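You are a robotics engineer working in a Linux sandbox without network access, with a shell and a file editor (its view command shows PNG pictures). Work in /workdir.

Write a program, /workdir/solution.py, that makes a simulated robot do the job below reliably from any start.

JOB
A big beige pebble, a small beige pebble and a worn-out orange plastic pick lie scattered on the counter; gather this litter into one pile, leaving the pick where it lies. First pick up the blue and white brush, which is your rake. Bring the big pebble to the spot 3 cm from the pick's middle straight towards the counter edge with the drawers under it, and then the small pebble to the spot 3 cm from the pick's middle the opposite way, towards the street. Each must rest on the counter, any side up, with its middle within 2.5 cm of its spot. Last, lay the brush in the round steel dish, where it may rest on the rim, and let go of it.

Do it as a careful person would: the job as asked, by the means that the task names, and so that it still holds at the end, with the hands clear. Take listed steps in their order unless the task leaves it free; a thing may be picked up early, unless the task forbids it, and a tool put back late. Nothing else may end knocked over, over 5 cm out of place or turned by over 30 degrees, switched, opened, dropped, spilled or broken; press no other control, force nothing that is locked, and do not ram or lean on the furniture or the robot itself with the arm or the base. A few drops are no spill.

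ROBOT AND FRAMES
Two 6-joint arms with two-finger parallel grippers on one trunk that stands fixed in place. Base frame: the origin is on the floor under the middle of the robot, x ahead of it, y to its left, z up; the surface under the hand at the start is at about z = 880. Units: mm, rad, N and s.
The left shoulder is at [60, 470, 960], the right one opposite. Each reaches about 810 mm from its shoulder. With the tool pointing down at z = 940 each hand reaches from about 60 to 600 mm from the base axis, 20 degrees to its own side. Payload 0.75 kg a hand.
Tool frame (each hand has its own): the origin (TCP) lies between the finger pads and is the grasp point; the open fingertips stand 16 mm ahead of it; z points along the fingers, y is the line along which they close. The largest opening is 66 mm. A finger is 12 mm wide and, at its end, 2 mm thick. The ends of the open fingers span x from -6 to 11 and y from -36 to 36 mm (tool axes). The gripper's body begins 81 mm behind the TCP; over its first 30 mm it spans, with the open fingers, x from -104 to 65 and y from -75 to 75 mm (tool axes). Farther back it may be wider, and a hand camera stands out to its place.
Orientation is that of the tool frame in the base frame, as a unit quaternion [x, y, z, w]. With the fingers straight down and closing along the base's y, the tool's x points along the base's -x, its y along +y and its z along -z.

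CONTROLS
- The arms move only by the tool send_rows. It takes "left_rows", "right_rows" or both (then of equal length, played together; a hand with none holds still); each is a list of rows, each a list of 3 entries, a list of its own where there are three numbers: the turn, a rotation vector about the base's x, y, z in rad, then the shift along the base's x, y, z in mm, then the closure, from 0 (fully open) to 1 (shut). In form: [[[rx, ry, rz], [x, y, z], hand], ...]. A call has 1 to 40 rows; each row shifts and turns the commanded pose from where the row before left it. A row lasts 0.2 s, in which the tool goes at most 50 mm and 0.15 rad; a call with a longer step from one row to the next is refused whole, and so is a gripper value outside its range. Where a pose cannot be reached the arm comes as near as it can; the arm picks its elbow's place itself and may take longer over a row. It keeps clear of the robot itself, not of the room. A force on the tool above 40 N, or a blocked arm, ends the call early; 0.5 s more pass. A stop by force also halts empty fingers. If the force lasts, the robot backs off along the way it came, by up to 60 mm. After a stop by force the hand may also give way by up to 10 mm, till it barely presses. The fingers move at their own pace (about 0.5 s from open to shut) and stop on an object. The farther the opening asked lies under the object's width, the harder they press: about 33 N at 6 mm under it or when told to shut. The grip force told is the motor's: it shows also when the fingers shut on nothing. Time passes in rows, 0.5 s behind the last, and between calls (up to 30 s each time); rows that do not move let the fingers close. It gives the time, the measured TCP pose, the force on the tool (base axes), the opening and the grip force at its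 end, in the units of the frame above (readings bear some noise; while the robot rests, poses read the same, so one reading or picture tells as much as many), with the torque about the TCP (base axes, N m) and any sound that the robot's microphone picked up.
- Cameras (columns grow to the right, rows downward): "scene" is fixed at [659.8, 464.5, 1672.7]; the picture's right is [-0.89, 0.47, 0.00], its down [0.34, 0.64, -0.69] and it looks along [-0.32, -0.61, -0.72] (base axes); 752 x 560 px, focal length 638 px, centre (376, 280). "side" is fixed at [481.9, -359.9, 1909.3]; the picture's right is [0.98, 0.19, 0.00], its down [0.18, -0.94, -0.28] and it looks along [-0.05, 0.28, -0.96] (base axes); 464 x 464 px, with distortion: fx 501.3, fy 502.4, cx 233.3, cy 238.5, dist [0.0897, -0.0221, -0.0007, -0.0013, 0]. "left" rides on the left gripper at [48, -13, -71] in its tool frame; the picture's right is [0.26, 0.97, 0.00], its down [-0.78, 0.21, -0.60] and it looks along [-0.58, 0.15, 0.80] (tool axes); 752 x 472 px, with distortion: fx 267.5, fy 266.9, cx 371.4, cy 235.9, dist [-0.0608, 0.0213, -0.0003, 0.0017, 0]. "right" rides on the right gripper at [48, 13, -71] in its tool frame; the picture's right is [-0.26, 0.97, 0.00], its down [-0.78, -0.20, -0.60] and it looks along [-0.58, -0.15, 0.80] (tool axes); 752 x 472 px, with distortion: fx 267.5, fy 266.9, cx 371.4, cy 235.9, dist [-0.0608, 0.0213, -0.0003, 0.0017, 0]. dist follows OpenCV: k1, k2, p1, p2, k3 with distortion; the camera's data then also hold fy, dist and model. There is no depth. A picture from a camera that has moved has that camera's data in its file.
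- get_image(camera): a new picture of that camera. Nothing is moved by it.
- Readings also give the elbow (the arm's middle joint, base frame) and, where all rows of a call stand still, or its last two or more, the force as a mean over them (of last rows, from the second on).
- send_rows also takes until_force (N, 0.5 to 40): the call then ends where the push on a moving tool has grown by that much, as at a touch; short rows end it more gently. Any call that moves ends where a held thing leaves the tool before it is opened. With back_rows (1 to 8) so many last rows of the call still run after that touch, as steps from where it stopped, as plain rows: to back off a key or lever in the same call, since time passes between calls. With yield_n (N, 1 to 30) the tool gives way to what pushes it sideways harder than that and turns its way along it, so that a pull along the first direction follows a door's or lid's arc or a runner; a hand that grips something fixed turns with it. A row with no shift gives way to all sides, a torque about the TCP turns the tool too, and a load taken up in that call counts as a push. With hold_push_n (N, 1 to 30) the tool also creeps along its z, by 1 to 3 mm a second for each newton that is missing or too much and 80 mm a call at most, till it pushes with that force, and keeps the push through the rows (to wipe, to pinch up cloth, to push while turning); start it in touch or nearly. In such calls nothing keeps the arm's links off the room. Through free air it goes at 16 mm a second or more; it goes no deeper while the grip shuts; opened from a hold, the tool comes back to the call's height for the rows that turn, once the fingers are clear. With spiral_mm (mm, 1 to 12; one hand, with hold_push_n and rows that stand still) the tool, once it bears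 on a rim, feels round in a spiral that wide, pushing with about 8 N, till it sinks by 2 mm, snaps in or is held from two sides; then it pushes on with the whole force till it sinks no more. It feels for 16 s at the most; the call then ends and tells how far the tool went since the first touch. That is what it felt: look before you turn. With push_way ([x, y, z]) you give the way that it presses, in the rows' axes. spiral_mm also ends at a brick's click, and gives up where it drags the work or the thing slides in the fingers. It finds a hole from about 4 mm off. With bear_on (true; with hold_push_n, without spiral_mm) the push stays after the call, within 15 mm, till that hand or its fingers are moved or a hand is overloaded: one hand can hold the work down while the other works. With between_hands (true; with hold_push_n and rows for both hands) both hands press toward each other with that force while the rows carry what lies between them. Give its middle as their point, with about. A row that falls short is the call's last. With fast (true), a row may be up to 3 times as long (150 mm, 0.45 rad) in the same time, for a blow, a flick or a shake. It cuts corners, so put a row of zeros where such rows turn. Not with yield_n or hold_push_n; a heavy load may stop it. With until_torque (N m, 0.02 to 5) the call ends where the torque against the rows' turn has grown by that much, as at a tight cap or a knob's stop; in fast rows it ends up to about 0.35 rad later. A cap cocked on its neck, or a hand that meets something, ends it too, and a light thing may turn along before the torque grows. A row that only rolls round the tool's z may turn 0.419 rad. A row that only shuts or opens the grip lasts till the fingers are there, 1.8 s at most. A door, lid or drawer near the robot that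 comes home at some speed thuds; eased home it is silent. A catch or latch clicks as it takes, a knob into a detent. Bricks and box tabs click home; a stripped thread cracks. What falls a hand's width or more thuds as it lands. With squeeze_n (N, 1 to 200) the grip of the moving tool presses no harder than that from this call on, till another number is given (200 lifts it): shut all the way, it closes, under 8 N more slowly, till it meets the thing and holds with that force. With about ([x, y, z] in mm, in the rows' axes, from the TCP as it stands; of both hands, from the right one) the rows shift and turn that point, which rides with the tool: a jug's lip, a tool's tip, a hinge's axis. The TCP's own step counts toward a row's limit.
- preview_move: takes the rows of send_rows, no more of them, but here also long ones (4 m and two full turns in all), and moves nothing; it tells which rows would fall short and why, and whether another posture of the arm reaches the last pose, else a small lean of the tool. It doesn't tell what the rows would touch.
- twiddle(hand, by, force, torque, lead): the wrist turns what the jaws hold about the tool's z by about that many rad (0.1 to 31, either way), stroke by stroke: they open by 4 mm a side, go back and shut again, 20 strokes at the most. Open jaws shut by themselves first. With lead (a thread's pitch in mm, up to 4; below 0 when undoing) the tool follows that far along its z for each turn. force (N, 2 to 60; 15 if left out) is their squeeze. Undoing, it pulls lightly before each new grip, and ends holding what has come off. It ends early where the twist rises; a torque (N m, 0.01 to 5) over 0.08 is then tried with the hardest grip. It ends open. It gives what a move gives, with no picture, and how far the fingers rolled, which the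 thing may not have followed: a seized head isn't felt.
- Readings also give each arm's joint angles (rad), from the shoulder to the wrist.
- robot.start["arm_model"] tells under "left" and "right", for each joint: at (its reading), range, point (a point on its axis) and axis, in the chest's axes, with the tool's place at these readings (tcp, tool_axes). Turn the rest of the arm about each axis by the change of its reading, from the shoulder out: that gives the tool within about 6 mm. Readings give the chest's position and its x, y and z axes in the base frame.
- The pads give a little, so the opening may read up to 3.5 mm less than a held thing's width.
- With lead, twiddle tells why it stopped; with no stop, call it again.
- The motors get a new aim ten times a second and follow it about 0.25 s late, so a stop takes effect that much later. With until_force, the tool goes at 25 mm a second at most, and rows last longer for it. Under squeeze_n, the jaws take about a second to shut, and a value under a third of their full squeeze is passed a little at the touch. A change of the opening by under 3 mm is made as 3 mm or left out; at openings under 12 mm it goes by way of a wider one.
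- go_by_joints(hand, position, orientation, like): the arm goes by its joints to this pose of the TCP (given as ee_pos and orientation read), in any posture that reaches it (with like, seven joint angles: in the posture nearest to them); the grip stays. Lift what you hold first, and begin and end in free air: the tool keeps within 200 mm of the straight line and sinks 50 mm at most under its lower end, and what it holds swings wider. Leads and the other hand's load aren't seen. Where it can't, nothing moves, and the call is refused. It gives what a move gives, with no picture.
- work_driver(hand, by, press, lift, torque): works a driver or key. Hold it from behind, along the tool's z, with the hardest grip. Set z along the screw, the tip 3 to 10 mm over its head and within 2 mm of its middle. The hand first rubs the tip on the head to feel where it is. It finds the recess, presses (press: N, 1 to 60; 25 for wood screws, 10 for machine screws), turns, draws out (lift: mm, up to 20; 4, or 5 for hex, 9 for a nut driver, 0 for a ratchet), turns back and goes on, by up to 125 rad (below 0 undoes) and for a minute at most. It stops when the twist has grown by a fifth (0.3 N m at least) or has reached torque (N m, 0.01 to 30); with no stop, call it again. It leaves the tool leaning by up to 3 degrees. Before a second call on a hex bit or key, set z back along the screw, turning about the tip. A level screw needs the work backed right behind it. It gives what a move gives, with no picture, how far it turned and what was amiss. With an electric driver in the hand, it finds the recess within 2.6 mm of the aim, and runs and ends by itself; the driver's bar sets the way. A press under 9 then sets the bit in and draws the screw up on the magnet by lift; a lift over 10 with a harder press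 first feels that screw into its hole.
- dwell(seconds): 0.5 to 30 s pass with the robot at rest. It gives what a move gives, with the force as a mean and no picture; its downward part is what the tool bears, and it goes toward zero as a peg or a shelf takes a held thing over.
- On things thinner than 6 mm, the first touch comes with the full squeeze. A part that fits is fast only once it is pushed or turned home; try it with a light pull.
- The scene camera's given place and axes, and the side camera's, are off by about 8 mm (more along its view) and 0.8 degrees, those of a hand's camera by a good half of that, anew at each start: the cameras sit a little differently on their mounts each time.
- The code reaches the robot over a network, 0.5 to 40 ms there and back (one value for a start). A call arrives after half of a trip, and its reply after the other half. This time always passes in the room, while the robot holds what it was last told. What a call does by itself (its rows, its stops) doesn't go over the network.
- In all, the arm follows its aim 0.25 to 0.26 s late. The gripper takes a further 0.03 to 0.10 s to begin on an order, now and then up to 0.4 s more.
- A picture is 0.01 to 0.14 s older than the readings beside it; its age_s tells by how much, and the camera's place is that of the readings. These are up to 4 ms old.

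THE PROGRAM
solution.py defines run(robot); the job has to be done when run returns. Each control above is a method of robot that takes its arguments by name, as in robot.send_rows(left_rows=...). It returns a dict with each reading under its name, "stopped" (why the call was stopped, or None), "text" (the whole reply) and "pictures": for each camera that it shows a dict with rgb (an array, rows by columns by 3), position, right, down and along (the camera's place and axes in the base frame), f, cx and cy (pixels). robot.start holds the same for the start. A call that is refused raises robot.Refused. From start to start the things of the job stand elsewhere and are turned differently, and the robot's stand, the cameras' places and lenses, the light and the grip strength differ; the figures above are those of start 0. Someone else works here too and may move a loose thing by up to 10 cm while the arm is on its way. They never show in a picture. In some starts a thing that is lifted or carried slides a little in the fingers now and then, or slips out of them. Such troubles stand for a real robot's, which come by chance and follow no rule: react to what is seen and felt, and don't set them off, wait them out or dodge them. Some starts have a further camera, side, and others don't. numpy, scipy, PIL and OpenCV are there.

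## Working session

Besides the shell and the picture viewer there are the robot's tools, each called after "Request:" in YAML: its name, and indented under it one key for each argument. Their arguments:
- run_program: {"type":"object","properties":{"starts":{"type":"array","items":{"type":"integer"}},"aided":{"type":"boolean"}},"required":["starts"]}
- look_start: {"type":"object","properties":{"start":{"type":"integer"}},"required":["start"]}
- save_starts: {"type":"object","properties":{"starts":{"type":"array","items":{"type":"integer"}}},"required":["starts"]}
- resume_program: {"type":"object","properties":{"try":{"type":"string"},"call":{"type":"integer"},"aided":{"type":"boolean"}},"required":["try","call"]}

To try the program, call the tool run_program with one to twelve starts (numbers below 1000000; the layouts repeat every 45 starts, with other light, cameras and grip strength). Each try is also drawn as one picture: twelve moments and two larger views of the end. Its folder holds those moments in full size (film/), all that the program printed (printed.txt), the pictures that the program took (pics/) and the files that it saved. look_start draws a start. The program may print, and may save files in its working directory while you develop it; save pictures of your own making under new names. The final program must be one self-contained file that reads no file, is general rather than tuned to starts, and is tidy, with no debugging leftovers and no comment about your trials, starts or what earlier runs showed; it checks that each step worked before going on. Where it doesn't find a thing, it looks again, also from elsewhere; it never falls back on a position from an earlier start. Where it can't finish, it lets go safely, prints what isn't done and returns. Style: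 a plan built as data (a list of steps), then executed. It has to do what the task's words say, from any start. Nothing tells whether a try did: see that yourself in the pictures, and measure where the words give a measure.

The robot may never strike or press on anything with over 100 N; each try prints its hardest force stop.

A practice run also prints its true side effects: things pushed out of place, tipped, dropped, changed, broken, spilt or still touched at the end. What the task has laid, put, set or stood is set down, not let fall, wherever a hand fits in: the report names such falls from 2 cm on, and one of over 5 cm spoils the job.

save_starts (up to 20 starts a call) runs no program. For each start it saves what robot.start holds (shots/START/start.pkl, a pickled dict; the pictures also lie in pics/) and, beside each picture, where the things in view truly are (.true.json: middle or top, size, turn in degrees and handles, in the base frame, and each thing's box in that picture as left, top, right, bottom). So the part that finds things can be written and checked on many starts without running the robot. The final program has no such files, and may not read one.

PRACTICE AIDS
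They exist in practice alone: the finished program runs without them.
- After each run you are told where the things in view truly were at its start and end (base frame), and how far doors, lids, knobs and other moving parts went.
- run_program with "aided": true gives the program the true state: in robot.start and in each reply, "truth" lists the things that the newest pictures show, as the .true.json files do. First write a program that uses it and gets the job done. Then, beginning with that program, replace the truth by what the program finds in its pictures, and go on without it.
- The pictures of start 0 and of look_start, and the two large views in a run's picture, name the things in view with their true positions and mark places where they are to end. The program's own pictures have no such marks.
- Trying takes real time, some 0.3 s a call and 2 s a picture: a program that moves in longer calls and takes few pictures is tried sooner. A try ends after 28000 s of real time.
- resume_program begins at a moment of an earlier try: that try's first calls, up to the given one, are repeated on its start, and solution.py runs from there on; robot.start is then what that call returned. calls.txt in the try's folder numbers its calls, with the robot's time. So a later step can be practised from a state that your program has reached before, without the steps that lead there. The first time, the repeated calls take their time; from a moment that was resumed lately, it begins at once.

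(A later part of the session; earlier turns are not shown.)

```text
truly, parts that move: tool drawer slides from 0 (shut) to 340 (open) mm: 0 at the start, 0 to 0 on the way, 0 at the end; heater temperature dial turns from -135 (shut) to 135 (open) degrees: 0 at the start, 0 to 0 on the way, 0 at the end; heater switch turns from -9 (shut) to 9 (open) degrees: -9 at the start, -9 to -9 on the way, -9 at the end; screen cleaner trigger turns from 0 (shut) to 20 (open) degrees: -0 at the start, -0 to -0 on the way, -0 at the end; ticket drawer slides from 0 (shut) to 340 (open) mm: 0 at the start, 0 to 0 on the way, 0 at the end; battery drawer slides from 0 (shut) to 340 (open) mm: 0 at the start, 0 to 0 on the way, 0 at the end; hutch socket switch turns from -8 (shut) to 8 (open) degrees: -8 at the start, -8 to -8 on the way, -8 at the end
Trying again: the fingers did not close on the brush.
Both pebbles lie by the pick and the brush lies in the dish.

start 457: the program ran to its end; ended at 421 s after 279 calls; force stops 0; side effects: none; picture: runs/023_start457/film.png
truly, at the start (base frame, mm): board brush middle [439.0, -350.0, 888.0], turned 180.0 degrees; pebble middle [393.0, 145.0, 885.0], turned -149.0 degrees; repair counter middle [686.0, 126.0, 441.0], turned -90.0 degrees; pebble middle [496.0, 133.0, 884.0], turned 2.0 degrees; steel parts dish middle [654.0, -262.0, 901.0], turned -173.0 degrees; orange opening pick middle [394.0, -281.0, 880.0], turned -90.0 degrees; lid middle [655.0, -128.0, 1090.0], turned 180.0 degrees; cleaning alcohol bottle middle [655.0, -128.0, 986.0], turned -180.0 degrees; tool drawer middle [467.0, -63.0, 761.0], slid to 0.0 (shut 0.0, open 340.0); yellowed printed case middle [624.0, 104.0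, 885.0], turned -91.0 degrees; heater temperature dial middle [596.0, -510.0, 917.0], turned to 0.0 degrees (shut -135.0, open 135.0); ticket drawer middle [466.0, -515.0, 752.0], slid to 0.0 (shut 0.0, open 340.0); lid middle [750.0, -122.0, 1070.0], turned 180.0 degrees; screen heater middle [675.0, -485.0, 926.0], turned -90.0 degrees; white usb cable middle [673.0, 0.0, 885.0]; contact cleaner can middle [750.0, -122.0, 977.0], turned 180.0 degrees
truly, at the end (base frame, mm): board brush middle [623.0, -262.0, 922.0], turned 0.0 degrees; pebble middle [365.0, -278.0, 885.0], turned 149.0 degrees; repair counter middle [686.0, 126.0, 441.0], turned -90.0 degrees; pebble middle [433.0, -276.0, 884.0], turned -31.0 degrees; steel parts dish middle [654.0, -262.0, 901.0], turned -173.0 degrees; orange opening pick middle [394.0, -281.0, 880.0], turned -90.0 degrees; lid middle [655.0, -128.0, 1090.0], turned 180.0 degrees; cleaning alcohol bottle middle [655.0, -128.0, 986.0], turned -180.0 degrees; tool drawer middle [467.0, -63.0, 761.0], slid to 0.0 (shut 0.0, open 340.0); heater temperature dial middle [596.0, -510.0, 917.0], turned to 0.0 degrees (shut -135.0, open 135.0); ticket drawer middle [466.0, -515.0, 752.0], slid to 0.0 (shut 0.0, open 340.0); screen heater middle [675.0, -485.0, 926.0], turned -90.0 degrees; lid middle [750.0, -122.0, 1070.0], turned 180.0 degrees; contact cleaner can middle [750.0, -122.0, 977.0], turned 180.0 degrees; white usb cable middle [673.0, 0.0, 885.0]
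truly, parts that move: tool drawer slides from 0 (shut) to 340 (open) mm: 0 at the start, 0 to 0 on the way, 0 at the end; heater temperature dial turns from -135 (shut) to 135 (open) degrees: 0 at the start, 0 to 0 on the way, 0 at the end; ticket drawer slides from 0 (shut) to 340 (open) mm: 0 at the start, 0 to 0 on the way, 0 at the end; screen cleaner trigger turns from 0 (shut) to 20 (open) degrees: -0 at the start, -0 to -0 on the way, -0 at the end; hutch socket switch turns from -8 (shut) to 8 (open) degrees: -8 at the start, -8 to -8 on the way, -8 at the end; heater switch turns from -9 (shut) to 9 (open) degrees: -9 at the start, -9 to -9 on the way, -9 at the end; battery drawer slides from 0 (shut) to 340 (open) mm: 0 at the start, 0 to 0 on the way, 0 at the end
Both pebbles lie by the pick and the brush lies in the dish.

start 458: the program ran to its end; ended at 271 s after 152 calls; force stops 0; side effects: none; picture: runs/023_start458/film.png
truly, at the start (base frame, mm): board brush middle [303.0, -155.0, 888.0], turned 77.0 degrees; pebble middle [381.0, 33.0, 885.0], turned -119.0 degrees; repair counter middle [636.0, 176.0, 441.0], turned -90.0 degrees; pebble middle [318.0, -18.0, 884.0], turned -105.0 degrees; steel parts dish middle [588.0, -226.0, 901.0], turned -80.0 degrees; orange opening pick middle [489.0, -30.0, 880.0], turned -90.0 degrees; tool drawer middle [417.0, -13.0, 761.0], slid to 0.0 (shut 0.0, open 340.0); lid middle [605.0, -78.0, 1090.0], turned 180.0 degrees; cleaning alcohol bottle middle [605.0, -78.0, 986.0], turned -180.0 degrees; yellowed printed case middle [574.0, 154.0, 885.0], turned -91.0 degrees; white usb cable middle [623.0, 50.0, 885.0]; heater temperature dial middle [546.0, -460.0,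 917.0], turned to 0.0 degrees (shut -135.0, open 135.0); lid middle [700.0, -72.0, 1070.0], turned 180.0 degrees; usb cable plug middle [681.0, 64.0, 884.0], turned -128.0 degrees; contact cleaner can middle [700.0, -72.0, 977.0], turned 180.0 degrees; silver foil battery middle [625.0, 249.0, 885.0], turned -109.0 degrees
truly, at the end (base frame, mm): board brush middle [560.0, -213.0, 922.0], turned -22.0 degrees; pebble middle [456.0, -28.0, 885.0], turned -132.0 degrees; repair counter middle [636.0, 176.0, 441.0], turned -90.0 degrees; pebble middle [527.0, -27.0, 884.0], turned -115.0 degrees; steel parts dish middle [588.0, -226.0, 901.0], turned -80.0 degrees; orange opening pick middle [489.0, -30.0, 880.0], turned -90.0 degrees; lid middle [605.0, -78.0, 1090.0], turned 180.0 degrees; cleaning alcohol bottle middle [605.0, -78.0, 986.0], turned -180.0 degrees; tool drawer middle [417.0, -13.0, 761.0], slid to 0.0 (shut 0.0, open 340.0); heater temperature dial middle [546.0, -460.0, 917.0], turned to 0.0 degrees (shut -135.0, open 135.0); lid middle [700.0, -72.0, 1070.0], turned 180.0 degrees; contact cleaner can middle [700.0, -72.0, 977.0], turned 180.0 degrees; screen heater middle [625.0, -435.0, 926.0], turned -90.0 degrees; heater switch middle [550.0, -508.0, 918.0], turned to -9.0 degrees (shut -9.0, open 9.0); white usb cable middle [623.0, 50.0, 885.0]; ticket drawer middle [416.0, -465.0, 752.0], slid to 0.0 (shut 0.0, open 340.0)
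truly, parts that move: tool drawer slides from 0 (shut) to 340 (open) mm: 0 at the start, 0 to 0 on the way, 0 at the end; heater temperature dial turns from -135 (shut) to 135 (open) degrees: 0 at the start, 0 to 0 on the way, 0 at the end; heater switch turns from -9 (shut) to 9 (open) degrees: -9 at the start, -9 to -9 on the way, -9 at the end; ticket drawer slides from 0 (shut) to 340 (open) mm: 0 at the start, 0 to 0 on the way, 0 at the end; screen cleaner trigger turns from 0 (shut) to 20 (open) degrees: -0 at the start, -0 to -0 on the way, -0 at the end; hutch socket switch turns from -8 (shut) to 8 (open) degrees: -8 at the start, -8 to -8 on the way, -8 at the end; battery drawer slides from 0 (shut) to 340 (open) mm: 0 at the start, 0 to 0 on the way, 0 at the end
Both pebbles lie by the pick and the brush lies in the dish.

start 459: the program ran to its end; ended at 258 s after 142 calls; force stops 0; side effects: none; picture: runs/023_start459/film.png
truly, at the start (base frame, mm): board brush middle [390.0, -217.0, 888.0], turned 109.0 degrees; pebble middle [388.0, 151.0, 885.0], turned -21.0 degrees; repair counter middle [636.0, 176.0, 441.0], turned -90.0 degrees; pebble middle [485.0, -39.0, 884.0], turned -94.0 degrees; steel parts dish middle [647.0, -207.0, 901.0], turned 91.0 degrees; orange opening pick middle [419.0, 46.0, 880.0], turned -90.0 degrees; lid middle [605.0, -78.0, 1090.0], turned 180.0 degrees; cleaning alcohol bottle middle [605.0, -78.0, 986.0], turned 180.0 degrees; tool drawer middle [417.0, -13.0, 761.0], slid to 0.0 (shut 0.0, open 340.0); yellowed printed case middle [574.0, 154.0, 885.0], turned -91.0 degrees; heater temperature dial middle [546.0, -460.0, 917.0], turned to 0.0 degrees (shut -135.0, open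 135.0); lid middle [700.0, -72.0, 1070.0], turned 180.0 degrees; screen heater middle [625.0, -435.0, 926.0], turned -90.0 degrees; white usb cable middle [623.0, 50.0, 885.0]; contact cleaner can middle [700.0, -72.0, 977.0], turned 180.0 degrees; ticket drawer middle [415.0, -465.0, 752.0], slid to 0.0 (shut 0.0, open 340.0)
truly, at the end (base frame, mm): board brush middle [611.0, -205.0, 923.0], turned -1.0 degrees; pebble middle [387.0, 46.0, 885.0], turned 33.0 degrees; repair counter middle [636.0, 176.0, 441.0], turned -90.0 degrees; pebble middle [455.0, 45.0, 884.0], turned -60.0 degrees; steel parts dish middle [647.0, -207.0, 901.0], turned 91.0 degrees; lid middle [605.0, -78.0, 1090.0], turned 180.0 degrees; cleaning alcohol bottle middle [605.0, -78.0, 986.0], turned 180.0 degrees; orange opening pick middle [419.0, 46.0, 880.0], turned -90.0 degrees; heater temperature dial middle [546.0, -460.0, 917.0], turned to 0.0 degrees (shut -135.0, open 135.0); lid middle [700.0, -72.0, 1070.0], turned 180.0 degrees; tool drawer middle [417.0, -13.0, 761.0], slid to 0.0 (shut 0.0, open 340.0); screen heater middle [625.0, -435.0, 926.0], turned -90.0 degrees; contact cleaner can middle [700.0, -72.0, 977.0], turned 180.0 degrees; ticket drawer middle [415.0, -465.0, 752.0], slid to 0.0 (shut 0.0, open 340.0); hutch socket switch middle [760.0, -257.0, 985.0], turned to -8.0 degrees (shut -8.0, open 8.0); white usb cable middle [623.0, 50.0, 885.0]
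truly, parts that move: tool drawer slides from 0 (shut) to 340 (open) mm: 0 at the start, 0 to 0 on the way, 0 at the end; heater temperature dial turns from -135 (shut) to 135 (open) degrees: 0 at the start, 0 to 0 on the way, 0 at the end; ticket drawer slides from 0 (shut) to 340 (open) mm: 0 at the start, 0 to 0 on the way, 0 at the end; hutch socket switch turns from -8 (shut) to 8 (open) degrees: -8 at the start, -8 to -8 on the way, -8 at the end; screen cleaner trigger turns from 0 (shut) to 20 (open) degrees: -0 at the start, -0 to -0 on the way, -0 at the end; heater switch turns from -9 (shut) to 9 (open) degrees: -9 at the start, -9 to -9 on the way, -9 at the end; battery drawer slides from 0 (shut) to 340 (open) mm: 0 at the start, 0 to 0 on the way, 0 at the end
Both pebbles lie by the pick and the brush lies in the dish.

start 460: the program ran to its end; ended at 370 s after 206 calls; force stops 0; side effects: none; picture: runs/023_start460/film.png
truly, at the start (base frame, mm): board brush middle [401.0, -372.0, 888.0], turned -61.0 degrees; pebble middle [243.0, -18.0, 885.0], turned -33.0 degrees; repair counter middle [636.0, 176.0, 441.0], turned -90.0 degrees; pebble middle [362.0, -40.0, 884.0], turned -89.0 degrees; steel parts dish middle [567.0, -212.0, 901.0], turned -81.0 degrees; orange opening pick middle [321.0, -215.0, 880.0], turned -90.0 degrees; screen cleaner trigger middle [555.0, -589.0, 1060.0], turned to -0.0 degrees (shut 0.0, open 20.0); tool drawer middle [417.0, -13.0, 761.0], slid to 0.0 (shut 0.0, open 340.0); heater temperature dial middle [546.0, -460.0, 917.0], turned to 0.0 degrees (shut -135.0, open 135.0); heater switch middle [550.0, -508.0, 918.0], turned to -9.0 degrees (shut -9.0, open 9.0); lid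 middle [605.0, -78.0, 1090.0], turned 180.0 degrees; cleaning alcohol bottle middle [605.0, -78.0, 986.0], turned -180.0 degrees; screen cleaner middle [555.0, -620.0, 992.0], turned -90.0 degrees; yellowed printed case middle [574.0, 154.0, 885.0], turned -91.0 degrees; screen heater middle [625.0, -435.0, 926.0], turned -90.0 degrees; white usb cable middle [623.0, 50.0, 885.0]
truly, at the end (base frame, mm): board brush middle [536.0, -196.0, 922.0], turned -23.0 degrees; pebble middle [290.0, -210.0, 885.0], turned 26.0 degrees; repair counter middle [636.0, 176.0, 441.0], turned -90.0 degrees; pebble middle [352.0, -207.0, 884.0], turned 135.0 degrees; steel parts dish middle [567.0, -212.0, 901.0], turned -81.0 degrees; screen cleaner trigger middle [555.0, -589.0, 1060.0], turned to -0.0 degrees (shut 0.0, open 20.0); heater temperature dial middle [546.0, -460.0, 917.0], turned to 0.0 degrees (shut -135.0, open 135.0); heater switch middle [550.0, -508.0, 918.0], turned to -9.0 degrees (shut -9.0, open 9.0); orange opening pick middle [321.0, -215.0, 880.0], turned -90.0 degrees; screen cleaner middle [555.0, -620.0, 992.0], turned -90.0 degrees; screen heater middle [625.0, -435.0, 926.0], turned -90.0 degrees; ticket drawer middle [416.0, -465.0, 752.0], slid to 0.0 (shut 0.0, open 340.0); screen heater plug middle [650.0, -688.0, 1080.0], turned -180.0 degrees
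truly, parts that move: screen cleaner trigger turns from 0 (shut) to 20 (open) degrees: -0 at the start, -0 to -0 on the way, -0 at the end; tool drawer slides from 0 (shut) to 340 (open) mm: 0 at the start, 0 to 0 on the way, 0 at the end; heater temperature dial turns from -135 (shut) to 135 (open) degrees: 0 at the start, 0 to 0 on the way, 0 at the end; heater switch turns from -9 (shut) to 9 (open) degrees: -9 at the start, -9 to -9 on the way, -9 at the end; ticket drawer slides from 0 (shut) to 340 (open) mm: 0 at the start, 0 to 0 on the way, 0 at the end; battery drawer slides from 0 (shut) to 340 (open) mm: 0 at the start, 0 to 0 on the way, 0 at the end; hutch socket switch turns from -8 (shut) to 8 (open) degrees: -8 at the start, -8 to -8 on the way, -8 at the end
Both pebbles lie by the pick and the brush lies in the dish.

start 461: the program ran to its end; ended at 309 s after 188 calls; force stops 0; side effects: none; picture: runs/023_start461/film.png
truly, at the start (base frame, mm): board brush middle [265.0, -349.0, 888.0], turned -115.0 degrees; pebble middle [356.0, 154.0, 885.0], turned 159.0 degrees; repair counter middle [636.0, 176.0, 441.0], turned -90.0 degrees; pebble middle [471.0, 90.0, 884.0], turned -3.0 degrees; steel parts dish middle [640.0, -214.0, 901.0], turned 93.0 degrees; orange opening pick middle [391.0, -21.0, 880.0], turned -90.0 degrees; yellowed printed case middle [574.0, 154.0, 885.0], turned -91.0 degrees; lid middle [605.0, -78.0, 1090.0], turned 180.0 degrees; cleaning alcohol bottle middle [605.0, -78.0, 986.0], turned -180.0 degrees; tool drawer middle [417.0, -13.0, 761.0], slid to 0.0 (shut 0.0, open 340.0); white usb cable middle [623.0, 50.0, 885.0]; silver foil battery middle [625.0, 249.0, 885.0],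 turned -109.0 degrees; sim eject pin middle [630.0, 258.0, 884.0], turned 121.0 degrees; lid middle [700.0, -72.0, 1070.0], turned 180.0 degrees; usb cable plug middle [681.0, 64.0, 884.0], turned -128.0 degrees; contact cleaner can middle [700.0, -72.0, 977.0], turned 180.0 degrees
truly, at the end (base frame, mm): board brush middle [608.0, -213.0, 922.0], turned -4.0 degrees; pebble middle [362.0, -14.0, 885.0], turned -126.0 degrees; repair counter middle [636.0, 176.0, 441.0], turned -90.0 degrees; pebble middle [426.0, -23.0, 884.0], turned 1.0 degrees; steel parts dish middle [640.0, -214.0, 901.0], turned 94.0 degrees; orange opening pick middle [391.0, -21.0, 880.0], turned -90.0 degrees; lid middle [605.0, -78.0, 1090.0], turned 180.0 degrees; cleaning alcohol bottle middle [605.0, -78.0, 986.0], turned -180.0 degrees; tool drawer middle [417.0, -13.0, 761.0], slid to 0.0 (shut 0.0, open 340.0); lid middle [700.0, -72.0, 1070.0], turned 180.0 degrees; contact cleaner can middle [700.0, -72.0, 977.0], turned 180.0 degrees; white usb cable middle [623.0, 50.0, 885.0]; heater temperature dial middle [546.0, -460.0, 917.0], turned to 0.0 degrees (shut -135.0, open 135.0); screen heater middle [625.0, -435.0, 926.0], turned -90.0 degrees; yellowed printed case middle [574.0, 154.0, 885.0], turned -91.0 degrees; ticket drawer middle [416.0, -465.0, 752.0], slid to 0.0 (shut 0.0, open 340.0)
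truly, parts that move: tool drawer slides from 0 (shut) to 340 (open) mm: 0 at the start, 0 to 0 on the way, 0 at the end; heater temperature dial turns from -135 (shut) to 135 (open) degrees: 0 at the start, 0 to 0 on the way, 0 at the end; ticket drawer slides from 0 (shut) to 340 (open) mm: 0 at the start, 0 to 0 on the way, 0 at the end; heater switch turns from -9 (shut) to 9 (open) degrees: -9 at the start, -9 to -9 on the way, -9 at the end; screen cleaner trigger turns from 0 (shut) to 20 (open) degrees: -0 at the start, -0 to -0 on the way, -0 at the end; hutch socket switch turns from -8 (shut) to 8 (open) degrees: -8 at the start, -8 to -8 on the way, -8 at the end; battery drawer slides from 0 (shut) to 340 (open) mm: 0 at the start, 0 to 0 on the way, 0 at the end
Both pebbles lie by the pick and the brush lies in the dish.
```

```bash
cd /workdir; ls; ls runs | tail -30; cat runs/023_start452/printed.txt; ls runs/023_start452/pics | head -100; wc -l src/*
```

```text
dev
pics
runs
shots
solution.py
src
src_v1
src_v2
src_v3
start0
view
018_start3
018_start34
019_start3
019_start34
020_start229
020_start231
020_start235
020_start236
020_start237
020_start238
020_start240
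020_start241
020_start244
020_start248
022_start240
022_start244
022_start40
022_start416
023_start450
023_start451
023_start452
023_start453
023_start454
023_start455
023_start456
023_start457
023_start458
023_start459
023_start460
023_start461
Trying again: the views of the counter do not agree.
Trying again: the views of the counter do not agree.
Trying again: the views of the counter do not agree.
Trying again: the views of the counter do not agree.
Trying again: the views of the counter do not agree.
Trying again: the views of the counter do not agree.
Trying again: the views of the counter do not agree.
Trying again: the views of the counter do not agree.
Trying again: the views of the counter do not agree.
Stopped: the views of the counter do not agree. Not done: find the litter and the brush; find the dish; pick up the brush; rake the big pebble to its spot; rake the small pebble to its spot; lay the brush in the dish; see that the pile still holds; draw the hand clear.
000_left.json
000_left.png
000_right.json
000_right.png
000_scene.json
000_scene.png
000_side.json
000_side.png
004_right.json
004_right.png
007_right.json
007_right.png
010_right.json
010_right.png
013_right.json
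013_right.png
015_right.json
015_right.png
018_right.json
018_right.png
020_right.json
020_right.png
023_right.json
023_right.png
026_right.json
026_right.png
029_right.json
029_right.png
031_right.json
031_right.png
034_right.json
034_right.png
037_right.json
037_right.png
039_right.json
039_right.png
042_right.json
042_right.png
044_right.json
044_right.png
049_right.json
049_right.png
051_right.json
051_right.png
054_right.json
054_right.png
056_right.json
056_right.png
058_right.json
058_right.png
061_right.json
061_right.png
063_right.json
063_right.png
066_right.json
066_right.png
070_right.json
070_right.png
072_right.json
072_right.png
075_right.json
075_right.png
077_right.json
077_right.png
079_right.json
079_right.png
082_right.json
082_right.png
084_right.json
084_right.png
087_right.json
087_right.png
090_right.json
090_right.png
093_right.json
093_right.png
095_right.json
095_right.png
097_right.json
097_right.png
099_right.json
099_right.png
102_right.json
102_right.png
104_right.json
104_right.png
106_right.json
106_right.png
110_right.json
110_right.png
113_right.json
113_right.png
115_right.json
115_right.png
117_right.json
117_right.png
119_right.json
119_right.png
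122_right.json
122_right.png
  237 src/a_base.py
  382 src/b_see.py
   67 src/c_move.py
  305 src/d_plan.py
  398 src/e_job.py
 1389 total
```

```bash
cd /workdir; cat src/a_base.py src/b_see.py
```

```text
"""Rake two pebbles to either side of a pick with a brush, then lay the brush in a dish.

The right hand does the work and its camera does the looking. A few first pictures
calibrate the arm against the counter; from then on every stroke is planned from a new
picture. Lengths are in mm and angles in rad, in the calibrated base frame. A tool pose
is a pair (place, axes), and most functions also take stacks of poses.
"""
from itertools import combinations, cycle

import cv2
import numpy as np
from scipy import ndimage
from scipy.optimize import least_squares
from scipy.signal import fftconvolve
from scipy.sparse.csgraph import dijkstra
from scipy.spatial.transform import Rotation

TOP = 880.0                  # height of the counter
UP = np.array([0.0, 0.0, 1.0])
FINGERS_DOWN = np.diag([-1.0, 1.0, -1.0])

# The brush's frame: origin under its tail, x towards the head, z along the bristles.
BRUSH_LENGTH = 190.0
BLUE_ENDS = np.array([[24.5, 0.0, 9.3], [96.5, 0.0, 7.6]])   # on top of the blue grip
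GRIP_AT = 42.0               # where the fingers take it
LEANS = (0.48, 0.6)          # of the fingers towards its head, for a near and for a far dish
RAKE_AT = 172.0              # where the side of its head meets a pebble

# In the tool frame: the pads' hold, and the corner of a leaning finger that is lowest.
PAD = np.array([4.0, 0.0, 11.5])
FINGERTIP = np.array([10.0, 0.0, 16.0])

DISH_RADIUS, DISH_HEIGHT = 73.0, 42.0
RADIUS = {"big": 10.5, "small": 8.5, "pick": 14.0, "dish": DISH_RADIUS + 2}
HEIGHT = {"big": 12.0, "small": 10.0, "pick": 1.5, "dish": DISH_HEIGHT}
SPOT = {"big": -30.0, "small": 30.0}                         # from the pick, away from the edge
PILE = ("big", "small", "pick")


class Trouble(Exception):
    """A step cannot be done."""


class Setback(Trouble):
    """A step has gone wrong and is worth another try."""


# ------------------------------------------------------------------------------ geometry

def turn(axis, angle):
    """Rotation matrices about the x, y or z axis (0, 1 or 2)."""
    angle = np.asarray(angle, float)
    i, j = (axis + 1) % 3, (axis + 2) % 3
    m = np.zeros(angle.shape + (3, 3))
    m[..., axis, axis] = 1
    m[..., i, i] = m[..., j, j] = np.cos(angle)
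    m[..., j, i], m[..., i, j] = np.sin(angle), -np.sin(angle)
    return m


def spin(vector):
    return Rotation.from_rotvec(vector).as_matrix()


def apply(matrix, vector):
    return (matrix @ np.asarray(vector, float)[..., None])[..., 0]


def carried(pose, points):
    """Where points that ride with a pose are; the points make the last axis but one."""
    return pose[0][..., None, :] + points @ pose[1].mT


def compose(outer, inner):
    return outer[0] + apply(outer[1], inner[0]), outer[1] @ inner[1]


def inverse(pose):
    return -apply(pose[1].mT, pose[0]), pose[1].mT


def posed(axes, point, place):
    """The pose with these axes that has its own point at a place."""
    return place - apply(axes, point), axes


def raised(pose, by):
    return pose[0] + by * UP, pose[1]


def one_of(poses, index):
    return poses[0][index], poses[1][index]


def norm(v):
    return np.linalg.norm(v, axis=-1)


def unit(v):
    return v / np.maximum(norm(v), 1e-9)[..., None]


def way(angle):
    return np.stack([np.cos(angle), np.sin(angle)], -1)


def bearing(v):
    return np.arctan2(v[..., 1], v[..., 0])


def wrap(angle):
    return (angle + np.pi) % (2 * np.pi) - np.pi


def at_height(xy, z):
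    xy = np.asarray(xy, float)
    return np.concatenate([xy, np.broadcast_to(z, xy.shape[:-1])[..., None]], -1)


def sloped(heading, roll, slope):
    """Axes whose x goes along the heading and down the slope."""
    return turn(2, heading) @ turn(0, roll) @ turn(1, slope)


def aimed(heading, roll, lean):
    """Tool axes: fingers down and leaning towards the heading, where the camera looks."""
    return sloped(heading, roll, -np.asarray(lean)) @ FINGERS_DOWN


def shortfall(value, wanted):
    """A cost that is 0 where a value is as large as wanted and 1 where it is 0."""
    return np.maximum(1 - value / wanted, 0) ** 2


def likeness(a, b, scale):
    return np.exp(-(norm(a - b) / scale) ** 2)


def grid(*ranges):
    return [a.ravel() for a in np.meshgrid(*ranges, indexing="ij")]


# ---------------------------------------------------------------------------- kinematics

class Arm:
    """The right arm's geometry, with the errors that calibration finds in it."""

    JOINTS = [0, 1, 3, 4, 5, 6]
    LINK_TO_TOOL = np.array([[0.0, 0, 1], [0, 1, 0], [-1, 0, 0]])
    # Likely size of each error: five joint zeros, the stand's tilt and height, and the
    # turn and shift of the camera on its mount.
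    ERROR_SIZE = np.array([0.015, 0.015, 0.06, 0.05, 0.03, 0.005, 0.005, 4.0,
                           0.005, 0.005, 0.005, 5.0, 5.0, 5.0])

    def __init__(self, start):
        model, chest = start["arm_model"]["right"], np.array(start["chest position"])
        self.shoulder, elbow, wrist = np.array(model["point"])[[1, 3, 5]] + chest
        tcp, axes = model["tcp"] + chest, np.array(model["tool_axes"]).T
        upper = elbow - self.shoulder
        self.lengths = norm(upper), norm(wrist - elbow), norm(tcp - wrist)
        self.crook = np.arctan2(upper[:2] @ way(model["at"][0]), upper[2]) - model["at"][1]
        self.limits = np.array(model["range"])[self.JOINTS]
        camera = start["pictures"]["right"]
        self.stated_mount = axes.T @ (camera["position"] - tcp), axes.T @ camera_axes(camera)
        self.set_errors(np.zeros(len(self.ERROR_SIZE)))

    def set_errors(self, errors):
        """Take over errors in the order of ERROR_SIZE."""
        self.errors = errors
        self.zeros = np.r_[0.0, errors[:5]]
        self.tilt, self.rise = spin(np.r_[errors[5:7], 0.0]), errors[7] * UP
        self.mount = self.stated_mount[0] + errors[11:], spin(errors[8:11]) @ self.stated_mount[1]

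    def elbow(self, q):
        upper_arm = turn(2, q[..., 0]) @ turn(1, q[..., 1] + self.crook)
        return self.shoulder + self.lengths[0] * upper_arm[..., 2]

    def stated_pose(self, q):
        """The tool pose that the robot reports at these joint angles."""
        forearm = turn(2, q[..., 0]) @ turn(1, q[..., 1] + q[..., 2] - np.pi / 2)
        link = forearm @ turn(0, q[..., 3]) @ turn(1, q[..., 4]) @ turn(0, q[..., 5])
        place = self.elbow(q) + self.lengths[1] * forearm[..., 0] + self.lengths[2] * link[..., 0]
        return place, link @ self.LINK_TO_TOOL

    def stated_joints(self, pose):
        """The inverse of stated_pose, with the elbow up and the wrist bent down."""
        upper, fore, hand = self.lengths
        wrist = pose[0] - hand * pose[1][..., 2] - self.shoulder
        span = np.clip(norm(wrist), 20, upper + fore - 0.01)
        inner = np.arccos((upper ** 2 + span ** 2 - fore ** 2) / (2 * upper * span))
        bend = np.pi - np.arccos((upper ** 2 + fore ** 2 - span ** 2) / (2 * upper * fore))
        waist = bearing(wrist)
        shoulder = np.arctan2(norm(wrist[..., :2]), wrist[..., 2]) - inner - self.crook
        elbow = bend + self.crook
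        forearm = turn(2, waist) @ turn(1, shoulder + elbow - np.pi / 2)
        m = forearm.mT @ pose[1] @ self.LINK_TO_TOOL.T
        return np.stack([waist, shoulder, elbow, np.arctan2(m[..., 1, 0], -m[..., 2, 0]),
                         np.arccos(np.clip(m[..., 0, 0], -1, 1)),
                         np.arctan2(m[..., 0, 1], m[..., 0, 2])], -1)

    def pose(self, q):
        """The tool's true pose at these joint readings."""
        place, axes = self.stated_pose(q + self.zeros)
        return apply(self.tilt, place - self.shoulder) + self.shoulder + self.rise, self.tilt @ axes

    def joints(self, pose):
        place = apply(self.tilt.T, pose[0] - self.shoulder - self.rise) + self.shoulder
        return self.stated_joints((place, self.tilt.T @ pose[1])) - self.zeros

    def camera(self, pose):
        return compose(pose, self.mount)

    def joints_of_picture(self, picture):
        """The joint readings that go with a picture of the hand's camera."""
        axes = camera_axes(picture) @ self.stated_mount[1].T
        return self.stated_joints((picture["position"] - axes @ self.stated_mount[0], axes))

    def slack(self, q):
        """How far (rad) the joints are from a limit, a stretched arm or a straight wrist."""
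        low = np.maximum(self.limits[:, 0] + 0.04, [-1.2, -1.2, 0.5, -1.7, 0.25, -9])
        high = np.minimum(self.limits[:, 1] - 0.04, [1.9, 9, 2.75, 1.7, 9, 9])
        return np.minimum(q - low, high - q).min(-1)

    def lead(self, q, going):
        """How far the joints' commands must lie from q to hold it against weight and friction."""
        elbow = self.lengths[0] * np.sin(q[..., 1] + self.crook)
        fore = self.lengths[1] * np.sin(q[..., 1] + q[..., 2])
        hand = 100 * np.cos(q[..., 1] + q[..., 2] - np.pi / 2 + q[..., 4])
        loads = (19 * elbow + 12 * fore + 7 * hand) / 1000, (12 * fore + 7 * hand) / 1000
        lead = going * np.array([0.0022, 0.0066, 0.009, 0.0023, 0.004, 0.003])
        lead[..., 1] += 0.0019 * going[..., 1] * np.abs(loads[0]) - 0.0032 * loads[0]
        lead[..., 2] -= 0.002 * loads[1]
        return lead


def camera_axes(picture):
    return np.array([picture["right"], picture["down"], picture["along"]], float).T


# -------------------------------------------------------------------------------- seeing

class Shot:
    """A picture of the hand's camera, with the joint readings and the camera's pose that go with it."""

    def __init__(self, picture, arm):
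        self.rgb = picture["rgb"]
        self.focal = np.array([picture["f"], picture.get("fy", picture["f"])])
        self.centre = np.array([picture["cx"], picture["cy"]])
        self.lens = picture.get("dist", np.zeros(5))
        self.joints = arm.joints_of_picture(picture)
        self.pose = arm.camera(arm.pose(self.joints))

    def local(self, points):
        return (points - self.pose[0]) @ self.pose[1]

    def pixels(self, local):
        """The pixels of points given in the camera's axes; far outside if behind it."""
        x, y = np.moveaxis(np.clip(local[..., :2] / np.maximum(local[..., 2:], 1e-3), -3, 3), -1, 0)
        k1, k2, p1, p2, k3 = self.lens
        r2 = x * x + y * y
        gain = 1 + r2 * (k1 + r2 * (k2 + r2 * k3))
        uv = np.stack([x * gain + 2 * p1 * x * y + p2 * (r2 + 2 * x * x),
                       y * gain + p1 * (r2 + 2 * y * y) + 2 * p2 * x * y], -1)
        return np.where(((local[..., 2] > 5) & (r2 < 3.6))[..., None], uv * self.focal + self.centre, -1e4)


def above_fingers(local):
    """Whether points in the hand camera's axes show in the part of its picture that no finger hides."""
    x, y, z = np.moveaxis(local, -1, 0)
    return y < 0.2 * np.abs(x) - 0.28 * z


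def behind_brush(local):
    """Whether points in the hand camera's axes may be hidden by a brush in the fingers."""
    return np.abs(local[..., 0] + 0.11 * local[..., 2]) < 0.33 * local[..., 2]


def tints(rgb):
    """Brightness, yellowness and redness. Where glare clips green or red, they are guessed as warm."""
    r, g, b = np.moveaxis(rgb.astype(np.float32), -1, 0)
    g += np.clip((g - 246) / 6, 0, 1) * np.maximum(1.08 * b - g, 0)
    warm = g + np.maximum(0.6 * (g - b), 1.6 * (g - b) - 60)
    r += np.clip((r - 246) / 6, 0, 1) * np.maximum(warm - r, 0)
    light = (r + g + b) / 3
    return light, ((r + g) / 2 - b) / (light + 15), (r - g) / (light + 15)


def blur(image, sigma):
    return cv2.GaussianBlur(image, (0, 0), sigma)


def without_lines(mask):
    """A mask less all that is under 5 cells wide."""
    disk = cv2.getStructuringElement(cv2.MORPH_ELLIPSE, (5, 5))
    return cv2.morphologyEx(mask.astype(np.uint8), cv2.MORPH_OPEN, disk) > 0


def pieces(mask, least, most):
    """The connected parts of a mask with so many cells: (window, mask, its cells)."""
    labels = ndimage.label(mask)[0]
    for label, box in enumerate(ndimage.find_objects(labels), 1):
        window = tuple(slice(max(0, s.start - 10), s.stop + 10) for s in box)
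        part = labels[window] == label
        if least < part.sum() < most:
            yield window, part, np.argwhere(part) + [window[0].start, window[1].start]


class Overhead:
    """A shot redrawn as seen from above on a level plane, 1 mm to the cell, x down the rows."""

    PLACES = np.moveaxis(np.mgrid[140.0:860, -680.0:380], 0, -1)

    def __init__(self, shot, height):
        self.shot, self.height = shot, height
        local = shot.local(at_height(self.PLACES, height)).astype(np.float32)
        u, v = np.moveaxis(shot.pixels(local).astype(np.float32), -1, 0)
        rows, columns = shot.rgb.shape[:2]
        self.steep = (shot.pose[0][2] - height) / norm(local)
        self.seen = (u > 1) & (u < columns - 2) & (v > 1) & (v < rows - 2) & (self.steep > 0.25)
        self.light, self.yellow, self.red = tints(cv2.remap(shot.rgb, u, v, cv2.INTER_LINEAR))
        self.white = np.percentile(self.light[self.seen], 75) if self.seen.any() else 255.0
        self.lit = self.seen & (self.light > 0.45 * self.white)
        self.finger = ~self.lit & ~above_fingers(local)

    def points(self, cells):
        return at_height(self.PLACES[0, 0] + cells, self.height)

    def slant(self, cells):
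        """How far a thing 1 mm high is drawn out along the plane at these cells."""
        return np.sqrt(self.steep[tuple(cells[len(cells) // 2])] ** -2.0 - 1)

    def against_counter(self, tint):
        """A tint less that of the bare counter nearby."""
        if not self.lit.any():
            return np.zeros_like(tint)
        bare = self.lit & (self.yellow < np.percentile(self.yellow[self.lit], 70) + 0.1)
        small = cv2.resize(tint, None, fx=0.25, fy=0.25, interpolation=cv2.INTER_AREA)
        known = cv2.resize(bare.astype(np.float32), small.shape[::-1], interpolation=cv2.INTER_AREA) > 0.99
        nearest = ndimage.distance_transform_edt(~known, return_distances=False, return_indices=True)
        levels = np.clip(small[tuple(nearest)] * 250 + 100, 0, 255).round().astype(np.uint8)
        counter = (cv2.medianBlur(levels, 17).astype(np.float32) - 100) / 250
        excess = tint - cv2.resize(counter, tint.shape[::-1])
        return blur(np.where(self.light > 0.14 * self.white, excess, 0), 0.8)

    def patches(self, strength, least, areas):
        """Patches that stand out, cut at half their strength: (window, mask, its cells)."""
        strong = without_lines((strength > least) & self.seen)
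        for window, core, _ in pieces(strong, areas[0] / 2, areas[1] * 2):
            half = np.percentile(strength[window][core], 70) / 2
            parts = ndimage.label(without_lines((strength[window] > half) & self.seen[window]))[0]
            mask = ndimage.binary_fill_holes(parts == 1 + np.bincount(parts[core], minlength=2)[1:].argmax())
            if areas[0] < mask.sum() < areas[1]:
                yield window, mask, np.argwhere(mask) + [window[0].start, window[1].start]

    def is_whole(self, window, mask):
        """Whether neither a finger nor the picture's border cuts into a patch."""
        away = ndimage.distance_transform_edt(~mask)
        hidden = without_lines(self.finger[window] & (away > 1))
        return (hidden & (away < 4)).sum() < 8 and self.seen[window][away < 3].all()

    def is_glaring(self, window, mask):
        """Whether the counter around a patch is clipped to white."""
        away = ndimage.distance_transform_edt(~mask)
        return np.median(self.light[window][(away > 4) & (away < 10)]) > 250

    def is_bare(self, cell, heading):
        """Whether plain counter shows where the neck and head of a brush with this heading would be."""
        along, across = np.mgrid[68:125:2, -12:13:3]
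        cells = cell + along[..., None] * way(heading) + across[..., None] * way(heading + np.pi / 2)
        light = ndimage.map_coordinates(self.light * self.seen, np.moveaxis(cells, -1, 0), order=1)
        rows = np.log(light[light.min(1) > 0.3 * self.white])
        return len(rows) > 4 and np.median(np.abs(np.diff(rows, 2)).max(1)) < 0.06


class Sighting:
    """A thing or a stretch of line in a shot, kept as rays so that it can be placed anew.

    The size is a pebble's area, or the length of the brush's blue grip.
    """

    def __init__(self, kind, shot, points, height, whole=True, size=0.0, heading=0.0):
        self.kind, self.shot, self.rays, self.height = kind, shot, unit(shot.local(points)), height
        self.whole, self.size, self.heading = whole, size, heading

    @property
    def xy(self):
        place, axes = self.shot.pose
        rays = self.rays @ axes.T
        return place[:2] + rays[..., :2] * (self.height - place[2]) / rays[..., 2:]


def see_things(shot, height=TOP + 4.5):
    """The pick, the pebbles and the brush, where they lie on the bare counter."""
    view = Overhead(shot, height)
    yellow, red = view.against_counter(view.yellow), view.against_counter(view.red)
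    return [*see_litter(view, yellow, red), *see_glaring_pebbles(view, yellow), *see_brush(view, yellow, red)]


def see_litter(view, yellow, red):
    """The pick is an orange patch and a pebble a beige one, each with plain counter around it."""
    for kind, strength, least in (("pick", red, 0.2), ("pebble", yellow * (blur(red, 1.5) < 0.21), 0.09)):
        for window, mask, cells in view.patches(strength, least, (110, 1100)):
            away = ndimage.distance_transform_edt(~mask)
            ring = (away > 2.5) & (away < 7) & view.lit[window]
            across, along = np.sqrt(np.linalg.eigvalsh(np.cov(cells.T)))
            if ring.sum() < 100 or along > 2.7 * across:
                continue
            beige, orange = np.median(yellow[window][mask]), np.median(red[window][mask])
            stain = np.percentile(np.abs(yellow[window][ring]), 70)
            slant, middle = view.slant(cells), view.points(cells.mean(0))
            size, whole = len(cells) / (1 + 0.75 * slant), view.is_whole(window, mask) and slant < 2.15
            if kind == "pick":
                if orange > 0.28 and beige > 0.3 and stain < 0.12 and 200 < len(cells) < 520:
                    yield Sighting(kind, view.shot, middle, TOP + 1, whole)
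            elif 0.12 < beige < 0.35 and 0.2 < orange / beige < 0.75 and stain < 0.065 and 100 < size < 400:
                if not view.is_glaring(window, mask):
                    yield Sighting(kind, view.shot, middle, view.height, whole, size)


def see_glaring_pebbles(view, yellow):
    """Glare may clip a pebble's top, but the circle round its sides is left. A pale triangle is the pick."""
    off_pick = view.seen & ~ndimage.binary_dilation(yellow > 0.48, iterations=4)
    for window, mask, cells in pieces((yellow > 0.06) & off_pick, 50, 1100):
        beige = np.percentile(yellow[window][mask], 90)
        if 0.15 < beige < 0.38 and view.light[window][mask].min() < 220 and view.is_glaring(window, mask):
            clear = cells[yellow[window][mask] > 0.4 * beige].astype(np.float32)
            middle, radius = cv2.minEnclosingCircle(clear)
            triangle = cv2.minEnclosingTriangle(clear[:, None])[0]
            slant = view.slant(cells)
            size, whole = 2.5 * radius ** 2 / (1 + 0.42 * slant), view.is_whole(window, mask) and slant < 2.15
            if 100 < size < 480 and 0.75 * radius ** 2 < len(clear) < max(0.8 * triangle, 150):
                yield Sighting("pebble", view.shot, view.points(middle), view.height, whole, size)


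def see_brush(view, yellow, red):
    """The brush's grip is a long blue patch that tapers towards the head, with bare counter behind it."""
    for window, mask, cells in view.patches(-yellow, 0.2, (450, 2200)):
        middle = cells.mean(0)
        spread, axes = np.linalg.eigh(np.cov(cells.T))
        along, heading = (cells - middle) @ axes[:, 1], bearing(axes[:, 1])
        if 45 < np.ptp(along) < 95 and spread[0] < 40 and np.median(red[window][mask]) > -0.5:
            taper = (along ** 3).mean() / 700
            ahead = taper + view.is_bare(middle, heading + np.pi) - view.is_bare(middle, heading)
            whole = np.ptp(along) > 62 and view.is_whole(window, mask)
            yield Sighting("brush", view.shot, view.points(middle), view.height + 2, whole,
                           np.ptp(along), heading + np.pi * (ahead < 0))


def circle_fit(view, radius, faint, visible=True):
    """How well a circle around each cell follows edges that are not faint, and how much of it shows."""
    x, y = np.mgrid[-80:81, -80:81]
    ring = np.exp(-((np.hypot(x, y) - radius) / 2.5) ** 2)
    ring /= ring.sum()
    usable = (cv2.erode(view.seen.astype(np.uint8), np.ones((9, 9))) > 0) & visible
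    slope_x, slope_y = np.gradient(blur(np.log(view.light + 20), 1.2))
    slope = (slope_x + 1j * slope_y) * usable
    edges = slope ** 2 / (np.abs(slope) ** 2 + faint ** 2)
    fit = fftconvolve(edges, ring * np.exp(-2j * np.arctan2(y, x)), "same").real
    return fit, fftconvolve(usable, ring, "same")


def see_dish(shot):
    """The middle of the dish, from the circles of its rim and its floor, or None."""
    fit = (circle_fit(Overhead(shot, TOP + DISH_HEIGHT), DISH_RADIUS, 0.015)[0]
           + 0.5 * circle_fit(Overhead(shot, TOP + 2), DISH_RADIUS - 5, 0.015)[0])
    return Overhead.PLACES.reshape(-1, 2)[fit.argmax()] if fit.max() > 0.45 else None


def dish_is_below(shot, middle):
    """Whether the arcs of rim on both sides of the held brush, if any show, put the dish at this place."""
    view = Overhead(shot, TOP + DISH_HEIGHT)
    x, y, z = np.moveaxis(shot.local(at_height(view.PLACES, view.height)), -1, 0)
    visible = (y < 0.2 * np.abs(x) - 0.22 * z) & (np.abs(x - 0.55 * y - 0.16 * z) > 0.17 * z)
    fit, share = circle_fit(view, DISH_RADIUS + 1, 0.03, visible)
    fit, off = fit / np.maximum(share, 0.14), norm(view.PLACES - middle)
    return share[off < 12].mean() < 0.1 or fit[off < 12].max() > max(fit[off < 70].max() - 0.1, 0.35)


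def see_blue_end(shot, mount, expected, angles):
    """The ray, in the tool frame, to one end of the held brush's blue grip, or None.

    The end is the sharpest change from blue to white along the top of the brush. It is
    sought at a run of angles from where it is expected, which begins on the blue side.
    """
    x, y, z = expected - mount[0]
    reach, pitch = np.hypot(x, z), np.arctan2(z, -x) + angles
    across = np.linspace(-3.5, 1.5, 11)
    rounded = pitch[:, None] + 0.07 * across ** 2 / reach
    strip = np.stack(np.broadcast_arrays(-np.cos(rounded), (y + across) / reach, np.sin(rounded)), -1)
    u, v = np.moveaxis(shot.pixels(reach * strip @ mount[1]).astype(np.float32), -1, 0)
    colours = ndimage.gaussian_filter1d(cv2.remap(shot.rgb, u, v, cv2.INTER_LINEAR).mean(1), 3, axis=0)
    red, _, blue = colours.T
    end = 12 + np.argmax(np.gradient(red - 0.5 * blue)[12:-12])
    blueness = (blue - red) / (blue + red + 20)
    if blueness[end - 12] < blueness[end + 12] + 0.02 or red[end + 12] < 1.1 * red[end - 12]:
        return None
    return np.array([-np.cos(pitch[end]), 0.0, np.sin(pitch[end])])


def see_lines(shot):
    """The counter's front edge (dark to light) and the seam behind it (a thin dark line)."""
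    view = Overhead(shot, TOP)
    light = cv2.GaussianBlur(view.light, (0, 0), sigmaX=2, sigmaY=0.8) + 1
    before, behind = np.roll(light, 6, 0), np.roll(light, -6, 0)
    usable = (cv2.erode(view.seen.astype(np.uint8), np.ones((15, 7))) > 0) & (view.steep > 0.35)
    usable &= np.roll(view.lit, -6, 0)
    step = (np.roll(light, -1, 0) - np.roll(light, 1, 0)) / behind * (before < 0.6 * behind)
    groove = (np.minimum(before, behind) - light) / np.maximum(before, behind) * np.roll(view.lit, 6, 0)
    found = []
    for kind, strength in (("edge", step), ("seam", groove)):
        peaks = (strength > 0.09) & (strength == ndimage.maximum_filter1d(strength, 9, 0)) & usable
        ends = straight_run(np.argwhere(peaks[:, ::3]) * [1.0, 3.0])
        if ends is not None:
            found.append(Sighting(kind, shot, view.points(ends), TOP))
    return found


def straight_run(cells):
    """The ends of the longest straight run of cells that goes roughly along y, or None."""
    if len(cells) < 40:
        return None
    x, y = cells.T
    slopes = np.arange(-0.2, 0.2, 0.004)
    votes = [np.convolve(np.bincount((x - s * y + 300).astype(int), minlength=1400), np.ones(3), "same")
             for s in slopes]
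    best, offset = np.unravel_index(np.argmax(votes), np.shape(votes))
    line = slopes[best], offset - 299.5
    for tolerance in (3.0, 1.5):
        on = np.abs(np.polyval(line, y) - x) < tolerance
        if on.sum() < 40:
            return None
        line = np.polyfit(y[on], x[on], 1)
    ends = np.percentile(y[on], [8, 92])
    return np.c_[np.polyval(line, ends), ends]


def gather(sightings, radius):
    """Sightings grouped by place, the largest group first."""
    groups, left = [], list(sightings)
    while left:
        places = np.array([s.xy for s in left])
        near = norm(places[:, None] - places) < radius
        near = near[near.sum(1).argmax()]
        groups.append([s for s, n in zip(left, near) if n])
        left = [s for s, n in zip(left, near) if not n]
    return groups


def agreeing(sightings, radius):
    """The groups in which two or more sightings of a whole thing agree on its place."""
    return [group for group in gather([s for s in sightings if s.whole], radius) if len(group) > 1]


def middle_of(group):
    return np.median([s.xy for s in group], axis=0)


def size_of(group):
    return np.median([s.size for s in group])


def find_lines(sightings):
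    """The sightings of the edge and of the seam that most shots agree on, and their x."""
    chosen, offsets, nearest = [], [], 0.0
    for kind, span in (("edge", (150, 360)), ("seam", (200, 330))):
        lines = [s for s in sightings if s.kind == kind and span[0] < s.xy[:, 0].mean() - nearest < span[1]]
        x = np.array([s.xy[:, 0].mean() for s in lines])
        nearest = np.median(x) if lines else 0.0
        chosen += [s for s, at in zip(lines, x) if abs(at - nearest) < 50]
        offsets.append(nearest)
    if sum(s.kind == "edge" for s in chosen) < 2:
        raise Setback("the counter's edge is not to be seen")
    return chosen, offsets


def calibrate(arm, shots, sightings):
    """Fit the arm's errors so that all shots agree on the things and lines on the counter.

    Returns the edge as (its x at y = 0, its slope) and the median misfit in pixels.
    """
    q = np.array([shot.joints for shot in shots])
    count = len(arm.ERROR_SIZE)
    lines, offsets = find_lines(sightings)
    line_shot = np.array([shots.index(s.shot) for s in lines])
    line_kind = np.array([s.kind == "seam" for s in lines], int)
    line_rays = np.array([s.rays for s in lines])
    edge = np.r_[offsets, 0.0]

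    def misfits(x):
        arm.set_errors(x[:count] * arm.ERROR_SIZE)
        place, axes = arm.camera(arm.pose(q))
        marks = at_height(x[count + 3:].reshape(-1, 2)[mark], heights)
        things = (unit(apply(axes[mark_shot].mT, marks - place[mark_shot])) - mark_rays)[:, :2]
        on_line = at_height(np.c_[x[count + line_kind], 0 * line_kind], TOP)
        normal = unit(np.cross([x[count + 2] / 1000, 1, 0], on_line - place[line_shot]))
        along = apply(line_rays, apply(axes[line_shot].mT, normal))
        return 300 * np.r_[things * weights[:, None], along]

    def softened(x):
        off = misfits(x)
        excess = (norm(off)[:, None] / scale) ** 2 + 1e-9
        return np.r_[np.ravel(off * np.sqrt(np.log1p(excess) / excess)), 0.4 * x[:count]]

    for radius, scale, kinds in ((90, 10.0, ("pick", "brush")), (20, 2.0, ("pick", "brush", "pebble")),
                                 (8, 1.0, ("pick", "brush", "pebble"))):
        groups = [g for kind in kinds for g in agreeing([s for s in sightings if s.kind == kind], radius)]
        if not groups:
            raise Setback("nothing on the counter was seen twice")
        members = [s for g in groups for s in g]
        mark = np.repeat(np.arange(len(groups)), [len(g) for g in groups])
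        mark_shot = np.array([shots.index(s.shot) for s in members])
        mark_rays, heights = np.array([s.rays for s in members]), np.array([s.height for s in members])
        weights = np.array([{"pick": 1.0, "pebble": 0.8, "brush": 0.3}[s.kind] for s in members])
        x = np.r_[arm.errors / arm.ERROR_SIZE, edge, np.ravel([middle_of(g) for g in groups])]
        x = least_squares(softened, x, x_scale="jac", max_nfev=40).x
        misfit, edge = np.median(norm(misfits(x))), x[count:count + 3]
        for shot in shots:
            shot.pose = arm.camera(arm.pose(shot.joints))
    return (edge[0], edge[2] / 1000), misfit
```

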